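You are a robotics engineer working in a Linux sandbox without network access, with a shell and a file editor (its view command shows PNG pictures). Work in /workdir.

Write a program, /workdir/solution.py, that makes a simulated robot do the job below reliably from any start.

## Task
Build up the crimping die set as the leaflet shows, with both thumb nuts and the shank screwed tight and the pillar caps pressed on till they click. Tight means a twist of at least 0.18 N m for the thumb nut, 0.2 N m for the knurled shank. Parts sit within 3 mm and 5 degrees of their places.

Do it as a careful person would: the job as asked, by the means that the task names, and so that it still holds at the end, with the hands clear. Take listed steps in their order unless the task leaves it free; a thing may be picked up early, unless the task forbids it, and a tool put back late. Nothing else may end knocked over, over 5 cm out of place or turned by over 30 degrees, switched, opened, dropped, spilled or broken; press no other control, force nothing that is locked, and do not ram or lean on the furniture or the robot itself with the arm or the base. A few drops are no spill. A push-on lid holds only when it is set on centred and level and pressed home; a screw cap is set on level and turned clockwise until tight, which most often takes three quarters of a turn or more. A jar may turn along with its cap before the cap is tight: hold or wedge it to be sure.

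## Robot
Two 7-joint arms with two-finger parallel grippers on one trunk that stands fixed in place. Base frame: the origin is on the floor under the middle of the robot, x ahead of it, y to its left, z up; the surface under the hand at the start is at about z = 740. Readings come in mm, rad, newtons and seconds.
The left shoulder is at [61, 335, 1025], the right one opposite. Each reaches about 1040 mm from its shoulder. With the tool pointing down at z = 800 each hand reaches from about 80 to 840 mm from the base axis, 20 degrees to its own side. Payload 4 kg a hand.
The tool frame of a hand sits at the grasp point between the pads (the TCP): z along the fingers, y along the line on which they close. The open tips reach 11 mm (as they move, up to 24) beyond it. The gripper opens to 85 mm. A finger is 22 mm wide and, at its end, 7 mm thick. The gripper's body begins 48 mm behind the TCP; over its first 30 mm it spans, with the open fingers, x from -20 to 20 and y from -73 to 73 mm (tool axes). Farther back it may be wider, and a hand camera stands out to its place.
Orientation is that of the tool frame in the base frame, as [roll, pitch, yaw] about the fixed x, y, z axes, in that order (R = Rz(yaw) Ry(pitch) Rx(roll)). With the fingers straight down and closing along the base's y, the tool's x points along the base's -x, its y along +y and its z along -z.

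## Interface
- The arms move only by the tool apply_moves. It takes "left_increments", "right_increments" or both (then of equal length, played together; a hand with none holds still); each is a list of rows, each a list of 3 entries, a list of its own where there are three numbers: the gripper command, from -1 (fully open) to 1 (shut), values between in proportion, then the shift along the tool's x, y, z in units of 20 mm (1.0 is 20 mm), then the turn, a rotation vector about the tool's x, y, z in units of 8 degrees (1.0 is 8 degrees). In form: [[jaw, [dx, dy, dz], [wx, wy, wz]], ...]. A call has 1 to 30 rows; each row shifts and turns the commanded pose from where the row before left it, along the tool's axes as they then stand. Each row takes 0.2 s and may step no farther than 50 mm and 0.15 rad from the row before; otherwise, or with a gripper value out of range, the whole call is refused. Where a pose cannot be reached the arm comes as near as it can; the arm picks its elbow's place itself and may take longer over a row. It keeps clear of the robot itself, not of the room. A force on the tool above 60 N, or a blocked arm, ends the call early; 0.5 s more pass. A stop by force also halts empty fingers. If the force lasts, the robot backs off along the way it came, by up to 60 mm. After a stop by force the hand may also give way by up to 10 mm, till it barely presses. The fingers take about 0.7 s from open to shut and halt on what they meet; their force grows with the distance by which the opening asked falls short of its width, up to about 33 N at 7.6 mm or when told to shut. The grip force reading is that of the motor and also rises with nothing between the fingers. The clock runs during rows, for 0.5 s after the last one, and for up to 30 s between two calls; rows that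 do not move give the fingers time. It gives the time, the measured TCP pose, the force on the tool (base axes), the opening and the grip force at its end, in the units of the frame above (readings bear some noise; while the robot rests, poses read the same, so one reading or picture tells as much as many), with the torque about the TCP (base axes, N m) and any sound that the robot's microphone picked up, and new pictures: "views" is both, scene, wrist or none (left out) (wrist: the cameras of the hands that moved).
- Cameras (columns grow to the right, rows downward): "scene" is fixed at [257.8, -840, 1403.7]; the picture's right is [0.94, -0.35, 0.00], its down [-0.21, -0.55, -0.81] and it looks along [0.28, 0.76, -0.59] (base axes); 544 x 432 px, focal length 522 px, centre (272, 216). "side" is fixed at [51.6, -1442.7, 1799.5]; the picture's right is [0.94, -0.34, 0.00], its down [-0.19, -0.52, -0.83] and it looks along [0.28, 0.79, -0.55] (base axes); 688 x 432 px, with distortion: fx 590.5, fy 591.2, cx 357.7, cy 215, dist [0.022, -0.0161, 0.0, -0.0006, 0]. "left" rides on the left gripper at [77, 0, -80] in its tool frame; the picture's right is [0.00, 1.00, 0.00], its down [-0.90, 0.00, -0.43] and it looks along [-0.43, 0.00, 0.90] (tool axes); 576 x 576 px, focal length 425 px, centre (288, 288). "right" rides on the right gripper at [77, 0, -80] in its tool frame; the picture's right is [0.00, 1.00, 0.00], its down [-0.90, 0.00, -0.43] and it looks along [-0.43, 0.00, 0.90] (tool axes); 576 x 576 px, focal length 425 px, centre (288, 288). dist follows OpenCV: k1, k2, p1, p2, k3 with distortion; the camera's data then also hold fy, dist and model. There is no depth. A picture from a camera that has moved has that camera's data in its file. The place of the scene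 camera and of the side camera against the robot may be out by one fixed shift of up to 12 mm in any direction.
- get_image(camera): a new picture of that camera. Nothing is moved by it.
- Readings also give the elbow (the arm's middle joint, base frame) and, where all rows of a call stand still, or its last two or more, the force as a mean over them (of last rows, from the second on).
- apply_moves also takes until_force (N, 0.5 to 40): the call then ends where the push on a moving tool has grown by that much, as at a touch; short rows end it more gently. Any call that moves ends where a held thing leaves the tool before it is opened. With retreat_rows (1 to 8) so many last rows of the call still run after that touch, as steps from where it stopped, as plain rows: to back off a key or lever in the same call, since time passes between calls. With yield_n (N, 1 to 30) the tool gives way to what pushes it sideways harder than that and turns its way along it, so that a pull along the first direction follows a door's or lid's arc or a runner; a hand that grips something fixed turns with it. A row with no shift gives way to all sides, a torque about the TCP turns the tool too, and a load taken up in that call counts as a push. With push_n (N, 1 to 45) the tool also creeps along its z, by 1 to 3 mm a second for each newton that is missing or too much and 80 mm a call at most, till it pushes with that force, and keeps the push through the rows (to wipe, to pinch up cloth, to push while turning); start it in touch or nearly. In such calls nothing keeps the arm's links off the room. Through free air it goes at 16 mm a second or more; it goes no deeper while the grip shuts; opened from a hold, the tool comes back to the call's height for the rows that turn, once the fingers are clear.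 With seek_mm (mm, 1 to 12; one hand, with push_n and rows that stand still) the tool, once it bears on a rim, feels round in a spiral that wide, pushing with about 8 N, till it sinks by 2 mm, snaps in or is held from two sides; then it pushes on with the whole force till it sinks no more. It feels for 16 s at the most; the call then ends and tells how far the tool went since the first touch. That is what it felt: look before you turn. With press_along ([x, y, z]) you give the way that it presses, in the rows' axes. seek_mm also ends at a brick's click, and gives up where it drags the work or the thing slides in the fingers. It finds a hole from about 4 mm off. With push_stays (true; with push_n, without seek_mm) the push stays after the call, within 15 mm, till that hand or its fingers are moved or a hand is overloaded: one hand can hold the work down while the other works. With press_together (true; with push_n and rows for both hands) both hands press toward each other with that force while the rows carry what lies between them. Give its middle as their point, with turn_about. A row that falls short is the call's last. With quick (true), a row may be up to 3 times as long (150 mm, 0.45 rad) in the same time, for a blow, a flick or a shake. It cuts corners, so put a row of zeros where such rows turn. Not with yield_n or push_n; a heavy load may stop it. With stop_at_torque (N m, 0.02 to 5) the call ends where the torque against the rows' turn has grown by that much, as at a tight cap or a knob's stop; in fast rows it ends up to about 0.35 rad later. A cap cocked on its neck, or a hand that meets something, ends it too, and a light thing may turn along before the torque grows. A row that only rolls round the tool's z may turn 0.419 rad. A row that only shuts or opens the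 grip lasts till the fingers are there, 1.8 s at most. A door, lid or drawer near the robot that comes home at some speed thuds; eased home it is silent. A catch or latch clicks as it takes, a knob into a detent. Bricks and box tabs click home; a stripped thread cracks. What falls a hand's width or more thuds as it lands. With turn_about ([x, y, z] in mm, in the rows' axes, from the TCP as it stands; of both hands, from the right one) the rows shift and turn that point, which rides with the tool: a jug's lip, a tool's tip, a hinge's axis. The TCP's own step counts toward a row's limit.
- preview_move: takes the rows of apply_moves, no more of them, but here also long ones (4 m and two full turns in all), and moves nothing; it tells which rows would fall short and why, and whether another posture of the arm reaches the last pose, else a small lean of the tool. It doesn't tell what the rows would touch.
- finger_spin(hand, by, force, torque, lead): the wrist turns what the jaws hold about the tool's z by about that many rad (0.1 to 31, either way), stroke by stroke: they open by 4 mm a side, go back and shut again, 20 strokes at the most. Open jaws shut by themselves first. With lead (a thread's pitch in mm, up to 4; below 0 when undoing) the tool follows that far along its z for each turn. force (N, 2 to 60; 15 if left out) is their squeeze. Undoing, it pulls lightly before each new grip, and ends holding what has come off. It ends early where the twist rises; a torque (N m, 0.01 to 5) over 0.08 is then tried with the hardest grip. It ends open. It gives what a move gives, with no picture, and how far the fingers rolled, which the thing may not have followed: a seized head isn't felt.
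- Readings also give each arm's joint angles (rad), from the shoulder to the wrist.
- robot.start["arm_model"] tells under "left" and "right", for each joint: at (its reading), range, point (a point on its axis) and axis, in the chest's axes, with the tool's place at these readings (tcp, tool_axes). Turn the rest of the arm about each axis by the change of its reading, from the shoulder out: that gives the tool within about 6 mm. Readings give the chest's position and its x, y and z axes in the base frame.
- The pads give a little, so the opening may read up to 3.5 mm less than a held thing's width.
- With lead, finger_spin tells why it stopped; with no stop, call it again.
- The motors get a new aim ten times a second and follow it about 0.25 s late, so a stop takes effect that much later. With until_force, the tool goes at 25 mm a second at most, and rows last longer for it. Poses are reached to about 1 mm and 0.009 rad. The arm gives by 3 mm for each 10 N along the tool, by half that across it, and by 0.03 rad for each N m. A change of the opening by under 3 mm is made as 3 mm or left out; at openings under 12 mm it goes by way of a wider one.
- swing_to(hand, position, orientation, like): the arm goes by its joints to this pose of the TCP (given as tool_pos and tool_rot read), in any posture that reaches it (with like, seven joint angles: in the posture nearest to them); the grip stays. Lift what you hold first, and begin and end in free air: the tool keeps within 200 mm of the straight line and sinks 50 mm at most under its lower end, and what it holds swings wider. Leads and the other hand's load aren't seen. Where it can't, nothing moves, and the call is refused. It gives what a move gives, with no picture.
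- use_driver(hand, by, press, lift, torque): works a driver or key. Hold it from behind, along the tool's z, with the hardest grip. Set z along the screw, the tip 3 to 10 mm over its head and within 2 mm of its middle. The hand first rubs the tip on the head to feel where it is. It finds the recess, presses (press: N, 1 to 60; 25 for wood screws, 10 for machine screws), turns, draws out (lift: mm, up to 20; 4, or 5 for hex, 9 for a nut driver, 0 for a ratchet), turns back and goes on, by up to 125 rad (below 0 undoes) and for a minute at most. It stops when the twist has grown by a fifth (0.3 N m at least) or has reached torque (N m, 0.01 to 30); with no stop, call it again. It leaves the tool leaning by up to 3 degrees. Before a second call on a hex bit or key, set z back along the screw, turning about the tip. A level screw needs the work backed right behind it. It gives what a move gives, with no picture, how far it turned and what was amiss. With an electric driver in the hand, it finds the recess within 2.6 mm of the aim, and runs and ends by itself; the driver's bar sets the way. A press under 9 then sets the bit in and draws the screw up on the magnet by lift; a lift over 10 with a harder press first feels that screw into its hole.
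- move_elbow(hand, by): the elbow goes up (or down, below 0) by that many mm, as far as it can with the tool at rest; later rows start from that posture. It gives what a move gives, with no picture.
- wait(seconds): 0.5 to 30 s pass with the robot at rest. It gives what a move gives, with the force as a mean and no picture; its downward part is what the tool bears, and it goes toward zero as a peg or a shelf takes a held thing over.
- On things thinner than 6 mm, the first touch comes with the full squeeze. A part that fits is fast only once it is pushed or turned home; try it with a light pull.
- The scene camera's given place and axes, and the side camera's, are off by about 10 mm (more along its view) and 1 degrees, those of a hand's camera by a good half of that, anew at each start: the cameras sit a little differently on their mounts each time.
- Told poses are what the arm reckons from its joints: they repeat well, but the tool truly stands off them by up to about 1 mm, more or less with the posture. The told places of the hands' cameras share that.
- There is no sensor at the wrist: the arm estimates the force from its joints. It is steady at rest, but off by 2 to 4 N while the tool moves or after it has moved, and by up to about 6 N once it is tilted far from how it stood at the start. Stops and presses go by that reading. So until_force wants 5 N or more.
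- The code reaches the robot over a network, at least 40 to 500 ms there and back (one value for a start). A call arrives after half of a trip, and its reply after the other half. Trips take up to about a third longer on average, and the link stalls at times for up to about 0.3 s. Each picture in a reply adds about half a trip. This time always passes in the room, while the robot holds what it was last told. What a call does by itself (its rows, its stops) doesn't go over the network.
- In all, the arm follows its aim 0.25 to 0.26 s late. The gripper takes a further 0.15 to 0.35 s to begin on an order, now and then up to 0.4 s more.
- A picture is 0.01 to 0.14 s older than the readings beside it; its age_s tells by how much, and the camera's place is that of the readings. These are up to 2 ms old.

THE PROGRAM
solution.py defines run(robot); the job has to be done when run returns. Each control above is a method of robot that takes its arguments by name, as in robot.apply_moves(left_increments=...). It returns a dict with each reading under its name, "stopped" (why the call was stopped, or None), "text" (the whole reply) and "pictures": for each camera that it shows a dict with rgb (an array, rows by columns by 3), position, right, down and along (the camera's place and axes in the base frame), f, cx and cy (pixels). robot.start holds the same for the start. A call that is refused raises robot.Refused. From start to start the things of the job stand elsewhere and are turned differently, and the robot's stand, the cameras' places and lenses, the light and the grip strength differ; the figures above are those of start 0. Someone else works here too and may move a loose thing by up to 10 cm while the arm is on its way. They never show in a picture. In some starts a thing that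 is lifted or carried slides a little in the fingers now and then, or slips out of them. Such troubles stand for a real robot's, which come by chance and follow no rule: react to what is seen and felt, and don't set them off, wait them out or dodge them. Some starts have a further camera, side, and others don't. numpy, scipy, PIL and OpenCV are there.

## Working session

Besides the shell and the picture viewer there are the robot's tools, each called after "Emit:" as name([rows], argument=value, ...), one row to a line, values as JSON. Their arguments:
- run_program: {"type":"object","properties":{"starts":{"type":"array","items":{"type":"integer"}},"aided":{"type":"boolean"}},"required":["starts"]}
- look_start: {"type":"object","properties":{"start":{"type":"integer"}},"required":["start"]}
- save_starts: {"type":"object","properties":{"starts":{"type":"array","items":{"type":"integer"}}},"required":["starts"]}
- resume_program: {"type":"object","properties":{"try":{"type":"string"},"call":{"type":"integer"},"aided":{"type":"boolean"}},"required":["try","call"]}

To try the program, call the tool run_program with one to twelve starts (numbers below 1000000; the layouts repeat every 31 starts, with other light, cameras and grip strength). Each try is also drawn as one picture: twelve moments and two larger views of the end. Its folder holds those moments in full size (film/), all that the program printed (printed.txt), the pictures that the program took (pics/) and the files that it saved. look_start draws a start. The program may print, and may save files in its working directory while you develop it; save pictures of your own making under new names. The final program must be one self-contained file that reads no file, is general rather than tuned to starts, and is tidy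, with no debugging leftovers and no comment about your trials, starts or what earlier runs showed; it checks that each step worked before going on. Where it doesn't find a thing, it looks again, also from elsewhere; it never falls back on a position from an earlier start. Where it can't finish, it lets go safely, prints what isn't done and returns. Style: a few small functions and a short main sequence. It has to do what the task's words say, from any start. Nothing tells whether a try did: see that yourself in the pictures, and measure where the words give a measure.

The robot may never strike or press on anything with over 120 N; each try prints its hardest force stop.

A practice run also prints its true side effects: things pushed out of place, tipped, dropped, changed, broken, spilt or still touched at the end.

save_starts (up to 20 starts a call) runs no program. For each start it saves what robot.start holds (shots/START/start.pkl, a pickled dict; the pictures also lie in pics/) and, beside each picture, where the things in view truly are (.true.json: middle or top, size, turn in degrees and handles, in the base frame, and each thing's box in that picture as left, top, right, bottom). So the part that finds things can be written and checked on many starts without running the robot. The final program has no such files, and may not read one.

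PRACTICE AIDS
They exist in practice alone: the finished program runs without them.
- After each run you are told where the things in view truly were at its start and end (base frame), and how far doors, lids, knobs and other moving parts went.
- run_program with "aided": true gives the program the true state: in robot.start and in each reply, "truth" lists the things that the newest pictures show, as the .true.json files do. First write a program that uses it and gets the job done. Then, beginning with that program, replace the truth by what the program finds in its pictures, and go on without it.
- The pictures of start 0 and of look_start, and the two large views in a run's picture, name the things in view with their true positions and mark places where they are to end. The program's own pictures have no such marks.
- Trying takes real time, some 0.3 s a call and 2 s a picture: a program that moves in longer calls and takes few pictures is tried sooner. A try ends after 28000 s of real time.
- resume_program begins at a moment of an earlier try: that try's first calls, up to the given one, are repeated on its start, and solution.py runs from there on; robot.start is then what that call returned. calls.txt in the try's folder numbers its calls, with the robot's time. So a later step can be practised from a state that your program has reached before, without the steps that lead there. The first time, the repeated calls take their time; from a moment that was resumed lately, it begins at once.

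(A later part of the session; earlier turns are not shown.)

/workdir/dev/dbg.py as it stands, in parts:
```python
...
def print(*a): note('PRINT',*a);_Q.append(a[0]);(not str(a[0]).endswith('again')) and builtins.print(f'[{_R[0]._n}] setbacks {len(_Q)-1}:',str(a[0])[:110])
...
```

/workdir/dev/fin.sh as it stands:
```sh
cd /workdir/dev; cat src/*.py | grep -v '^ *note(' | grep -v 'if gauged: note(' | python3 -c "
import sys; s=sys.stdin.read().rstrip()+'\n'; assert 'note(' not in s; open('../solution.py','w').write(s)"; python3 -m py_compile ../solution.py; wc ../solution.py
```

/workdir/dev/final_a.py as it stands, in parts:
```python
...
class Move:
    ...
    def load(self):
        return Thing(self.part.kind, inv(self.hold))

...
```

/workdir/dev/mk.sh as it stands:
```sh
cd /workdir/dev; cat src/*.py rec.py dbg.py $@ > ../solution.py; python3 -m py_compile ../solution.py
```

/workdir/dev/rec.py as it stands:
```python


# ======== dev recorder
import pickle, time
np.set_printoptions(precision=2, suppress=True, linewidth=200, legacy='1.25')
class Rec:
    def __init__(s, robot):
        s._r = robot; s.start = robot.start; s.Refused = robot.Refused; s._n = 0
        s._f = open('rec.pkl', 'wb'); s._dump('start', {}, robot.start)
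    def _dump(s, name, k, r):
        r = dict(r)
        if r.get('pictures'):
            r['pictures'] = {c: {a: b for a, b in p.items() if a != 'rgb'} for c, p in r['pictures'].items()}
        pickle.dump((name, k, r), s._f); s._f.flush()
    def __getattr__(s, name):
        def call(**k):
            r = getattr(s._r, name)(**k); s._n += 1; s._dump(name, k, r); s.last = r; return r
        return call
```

View /workdir/runs/040_start128/film.png

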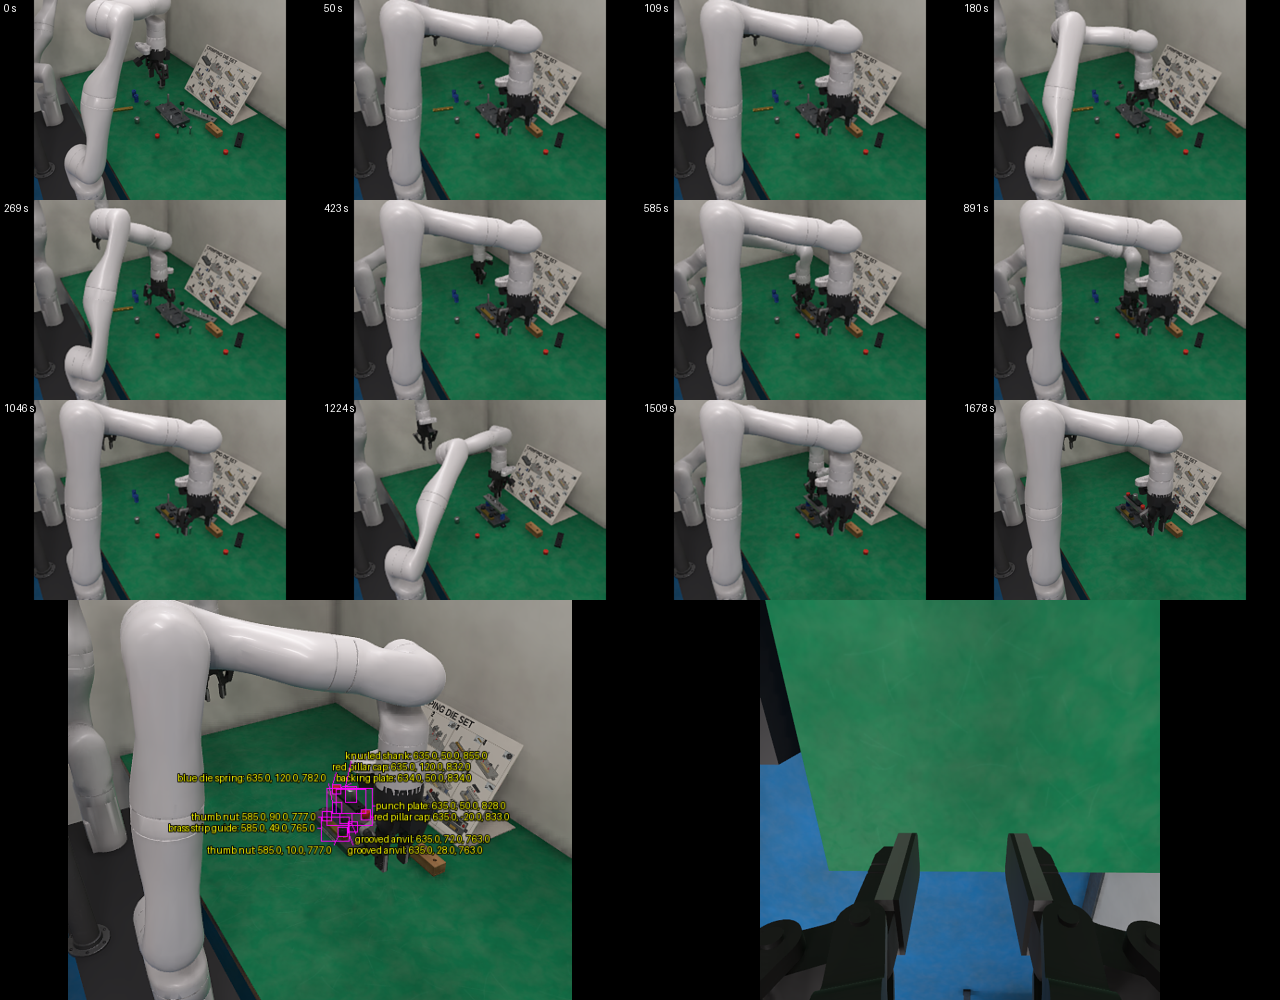

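```bash
cd /workdir; sed -n 1465,1570p solution.py; grep -n "sounds" solution.py; ls dev dev/src; cat dev/src/mk.sh dev/src/fin.sh
```

```text
            return arm
    raise Setback(f"the {goal.kind.name} would not come tight")


def press_on(bench, goal):
    """Presses a cap with the shut finger tips, harder and harder, until it clicks."""
    def clicked():
        return any(sound in arm.sounds for arm in bench.arms for sound in ("snap", "click"))

    options = []
    for arm, tilt in itertools.product(bench.arms, (0, 10, -10, 20, -20)):
        hold = shift(z=2 * goal.shape.middle[2]) @ on_tips(tilt)
        cost, twin = easiest(bench, arm, goal.twins(), hold, SHUT, bench.things())
        options.append((cost + abs(tilt), arm, twin, hold))
    cost, arm, twin, hold = min(options, key=lambda option: option[0])
    if cost == np.inf:
        raise Setback(f"there is no room to press the {goal.kind.name}")
    bench.travel(arm, shift(z=20) @ twin.pose @ hold)
    place = place_seen(bench, arm.look(), twin, [goal])
    arm.grip(SHUT)
    arm.fly([shift(z=5) @ place @ hold])
    for force in (20, 30, 40):
        if not clicked():
            arm.lower(8 + force, force)
    if not clicked():
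        arm.push_down(45)
    arm.follow([shift(z=20) @ arm.aim])
    if not clicked():
        raise Setback(f"the {goal.kind.name} did not click")
    arm.grip(35)
    return arm


def confirm(bench, arm, goal):
    """Checks in a picture that the part sits in its place."""
    arm.fly([shift(z=15) @ arm.aim])
    view = arm.look()
    place = place_seen(bench, view, goal, [goal])
    seen = fit(Thing(goal.kind, place), [view], bench.things(), (0.5, 0.5, 3, 0.5, 0.5, 3), reaches=CLOSE_UP)
    miss = offset(place, seen.pose)
    if support(seen, [view], bench.things()) < 0.35 or norm(miss[:3]) > 3 or norm(miss[3:]) > 5:
        raise Setback(f"the {goal.kind.name} does not sit in its place")


def fetch(bench, goal):
    """Brings a loose part to its place, by way of the table where one move will not do. Gives
    the arm that is then above it, or None if the part was there already."""
    for part in bench.loose:
        miss = part.middle - goal.middle
        in_place = norm(miss[:2]) < 2 and miss[2] < STEPS[goal.kind].proud + 2 and lean(part.pose) < 4
        if part.kind is goal.kind and in_place:
            return bench.loose.remove(part)
    for _ in range(8):
        for arm in bench.arms:
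            bench.withdraw(arm)
            arm.sounds = ""
        parts = [part for part in bench.loose if part.kind is goal.kind]
        if not parts:
            raise Setback(f"no {goal.kind.name} was found")
        if move := next_move(bench, goal):
            carry(bench, move)
            if move.fits:
                return move.arm
        else:
            push_clear(bench, parts[0])
    raise Setback(f"the {goal.kind.name} could not be brought within reach of its place")


def install(bench, goal):
    """Fits, fastens and checks one part. After a setback it looks round and goes on from what it
    finds, until the same thing has gone wrong four times."""
    setbacks = []
    while goal not in bench.built:
        try:
            if setbacks:
                bench.survey(goal)
            arm = fetch(bench, goal)
            if STEPS[goal.kind].torque:
                arm = screw_down(bench, goal)
            elif goal.kind is CAP:
                arm = press_on(bench, goal)
            if arm:
                confirm(bench, arm, goal)
            bench.built.append(goal)
        except Setback as setback:
            setbacks.append(str(setback))
            if setbacks.count(str(setback)) == 4:
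                raise
            print(f"{setback}; looking again")


def run(robot):
    arms, bench = [Arm(robot, "right"), Arm(robot, "left")], None
    try:
        for arm in arms:
            arm.park()
        bench = Bench(arms)
        bench.survey()
        for goal in goals(bench):
            install(bench, goal)
        print("The die set is built.")
    except (Setback, robot.Refused) as setback:
        to_do = [step.kind.name for step in LEAFLET for _ in step.places][len(bench.built) if bench else 0:]
        print(f"Stopped: {setback}. Not done: {', '.join(to_do)}.")
    for arm in arms if bench else ():
        bench.withdraw(arm)
538:        self.reply, self.sounds = robot.start, ""
616:            self.sounds += self.reply.get("heard", "")
1472:        return any(sound in arm.sounds for arm in bench.arms for sound in ("snap", "click"))
1520:            arm.sounds = ""
dev:
a.txt
b.txt
c1.py
c2.py
cal0.json
chaos.py
dbg.py
ed.py
f1.py
f2.py
fin.sh
final_a.py
geo.py
lg.sh
lib0.py
load.py
m.png
m2.png
mc.py
mk.sh
mont.py
o1.py
rec.py
rs.py
rs_x.py
sol.py
src
src_v1
src_v2
src_v3
t1.py
t2.py
t3.py
t4.py
t5.py
t6.py
t7.py
t8.py
th.py
tj.py
tl.py
tm.py
tp.py
tq.py
tr.py
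truths.py
ts.py
u1.py
u2.py
u3.py
u4.py
u5.py
up.py
x1.py
x2.py
x3.py
x4.py
x5.py
x6.py
x7.py
xh.py

dev/src:
00_head.py
10_shapes.py
20_vision.py
30_arm.py
40_calib.py
50_bench.py
60_plan.py
70_work.pycat: dev/src/mk.sh: No such file or directory
cat: dev/src/fin.sh: No such file or directory
```

```bash
cd /workdir; grep -rh -i -o "sound[^|]\{0,100\}" runs/0[0-3]*/printed.txt | sed 's/[0-9.]\+/N/g' | sort | uniq -c | sort -rn | head -20; grep -rh -i "snap" runs/03*/printed.txt | cut -c1-200 | head -10
```

```text
(no output)
```

```bash
cd /workdir; cmp solution.py dev/final_a.py && echo same; ls runs/040_start128/pics | tail -6; python3 - <<'E'
import json,glob
for s in (128,129):
    for f in sorted(glob.glob(f'/workdir/runs/040_start{s}/pics/*.json'))[-2:]:
        d=json.load(open(f)); print(f, {k:d[k] for k in d if k in('position','along')})
E
tail -14 runs/040_start129/calls.txt
cat > solution.py <<'E'
def run(robot):
    s = robot.start
    print("heard:", s.get("heard"), "| stopped:", s.get("stopped"))
    hand = min(("left", "right"), key=lambda h: s[h + "_tool_pos"][2])
    print(hand, s[hand + "_tool_pos"], s[hand + "_force"])
    for rows, extra in (([[1, [0, 0, 0], [0, 0, 0]]] * 3, {}), ([[1, [0, 0, 0], [0, 0, 0]]] * 15, {"push_n": 45}),
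                        ([[1, [0, 0, -0.5], [0, 0, 0]]] * 6, {})):
        r = robot.apply_moves(**{hand + "_increments": rows}, **extra)
        print("heard:", r.get("heard"), r[hand + "_tool_pos"], r[hand + "_force"])
E
```

```text
same
870_left.json
870_left.png
874_left.json
874_left.png
881_left.json
881_left.png
/workdir/runs/040_start128/pics/874_left.json {'position': [701.6, 11.0, 962.2], 'along': [-0.3723, 0.2102, -0.904]}
/workdir/runs/040_start128/pics/881_left.json {'position': [626.6, -28.9, 990.3], 'along': [0.0393, 0.427, -0.9034]}
/workdir/runs/040_start129/pics/996_right.json {'position': [708.6, -343.4, 848.2], 'along': [-0.4275, 0.0059, -0.904]}
/workdir/runs/040_start129/pics/999_right.json {'position': [635.0, 95.3, 956.8], 'along': [-0.003, -0.4292, -0.9032]}
987 1646.5 s apply_moves
988 1647.6 s apply_moves
989 1648.5 s apply_moves
990 1648.6 s get_image
991 1650.2 s apply_moves
992 1651.3 s apply_moves
993 1653.8 s apply_moves
994 1654.8 s apply_moves
995 1656.3 s apply_moves
996 1657.4 s apply_moves
997 1658.2 s apply_moves
998 1658.4 s get_image
999 1662.2 s apply_moves
1000 1663.1 s swing_to
```

Emit:
resume_program(try="040_start128", call=1058)

```text
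start 128: the program ran to its end; ended at 1676 s after 3 calls; force stops 0; side effects: none; picture: runs/041_start128/film.png
truly, at the start (base frame, mm): brass strip guide middle [412.0, 235.0, 745.0], turned -18.0 degrees; punch plate middle [742.0, -34.0, 763.0], turned -65.0 degrees; backing plate middle [786.0, -282.0, 745.0], turned 37.0 degrees; grooved anvil middle [553.0, 214.0, 751.0], turned -79.0 degrees; blue die spring middle [513.0, 271.0, 762.0], turned -7.0 degrees; curling punch middle [561.0, -89.0, 763.0], turned 178.0 degrees; grooved anvil middle [713.0, 325.0, 751.0], turned 102.0 degrees; blue die spring middle [524.0, 323.0, 762.0], turned 32.0 degrees; curling punch middle [612.0, -124.0, 763.0], turned -111.0 degrees; thumb nut middle [720.0, 107.0, 747.0], turned 24.0 degrees; red pillar cap middle [462.0, -61.0, 749.0], turned -103.0 degrees; thumb nut middle [731.0, 380.0, 747.0], turned 19.0 degrees; red pillar cap middle [672.0, -314.0, 749.0], turned 48.0 degrees; knurled shank middle [428.0, 92.0, 756.0], turned 87.0 degrees
truly, at the end (base frame, mm): brass strip guide middle [585.0, 49.0, 765.0], turned -90.0 degrees; punch plate middle [635.0, 50.0, 828.0], turned -90.0 degrees; backing plate middle [634.0, 50.0, 834.0], turned 90.0 degrees; grooved anvil middle [635.0, 72.0, 763.0], turned -90.0 degrees; blue die spring middle [635.0, -21.0, 782.0], turned -21.0 degrees; curling punch middle [635.0, 72.0, 806.0], turned -33.0 degrees; grooved anvil middle [635.0, 28.0, 763.0], turned -90.0 degrees; blue die spring middle [635.0, 120.0, 782.0], turned -13.0 degrees; curling punch middle [635.0, 28.0, 806.0], turned 159.0 degrees; thumb nut middle [585.0, 10.0, 777.0], turned -30.0 degrees; red pillar cap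 middle [635.0, 120.0, 832.0], turned -149.0 degrees; thumb nut middle [585.0, 90.0, 777.0], turned -17.0 degrees; red pillar cap middle [635.0, -20.0, 833.0], turned 138.0 degrees; knurled shank middle [635.0, 50.0, 855.0], turned 40.0 degrees; crimping die set leaflet middle [926.0, 34.0, 873.0], turned -90.0 degrees
heard: snap | stopped: stopped in row 9 (right hand): the force on the tool changed by as much as was asked; the commanded pose now lies on the row's line, as far along as the tool got
right [634.6, -20.7, 866.0] [-2.0, 0.0, 0.5]
heard: None [634.7, -20.6, 866.0] [-1.9, 0.1, 0.4]
heard: None [634.6, -20.6, 865.6] [-17.4, -8.6, 44.8]
heard: None [635.0, -20.7, 891.0] [-0.5, 0.7, -1.3]
```

```bash
cd /workdir; cp solution.py dev/probe_cap.py; cp dev/final_a.py solution.py; md5sum solution.py
```

```text
1808cac21b25d9709ebec48e95bdc780  solution.py
```

```bash
cd /workdir; cmp solution.py runs/040_start130/solution.py && echo "final file = tested file"; python3 -c "import ast;ast.parse(open('solution.py').read())"; grep -n -E "open\(|pickle|truth|imwrite|np\.load" solution.py; cat runs/0{38,39,40}_start*/printed.txt | grep -v "tight at" | sort | uniq -c; grep -l slipped runs/0{38,39,40}_start*/printed.txt | wc -l; cat runs/0{38,39,40}_start*/printed.txt | grep -o "[0-9.]* N m" | sort -n | sed -n '1p;$p'
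```

```text
final file = tested file
     31 The die set is built.
      7 a part slipped out of the left hand; looking again
      9 a part slipped out of the right hand; looking again
      1 the brass strip guide is not where it was expected; looking again
      1 the fingers did not close on the grooved anvil; looking again
      5 the grooved anvil is not where it was expected; looking again
      1 the knurled shank is not where it was expected; looking again
      1 the left hand met something; looking again
      2 the punch plate is not where it was expected; looking again
9
0.28 N m
0.71 N m
```

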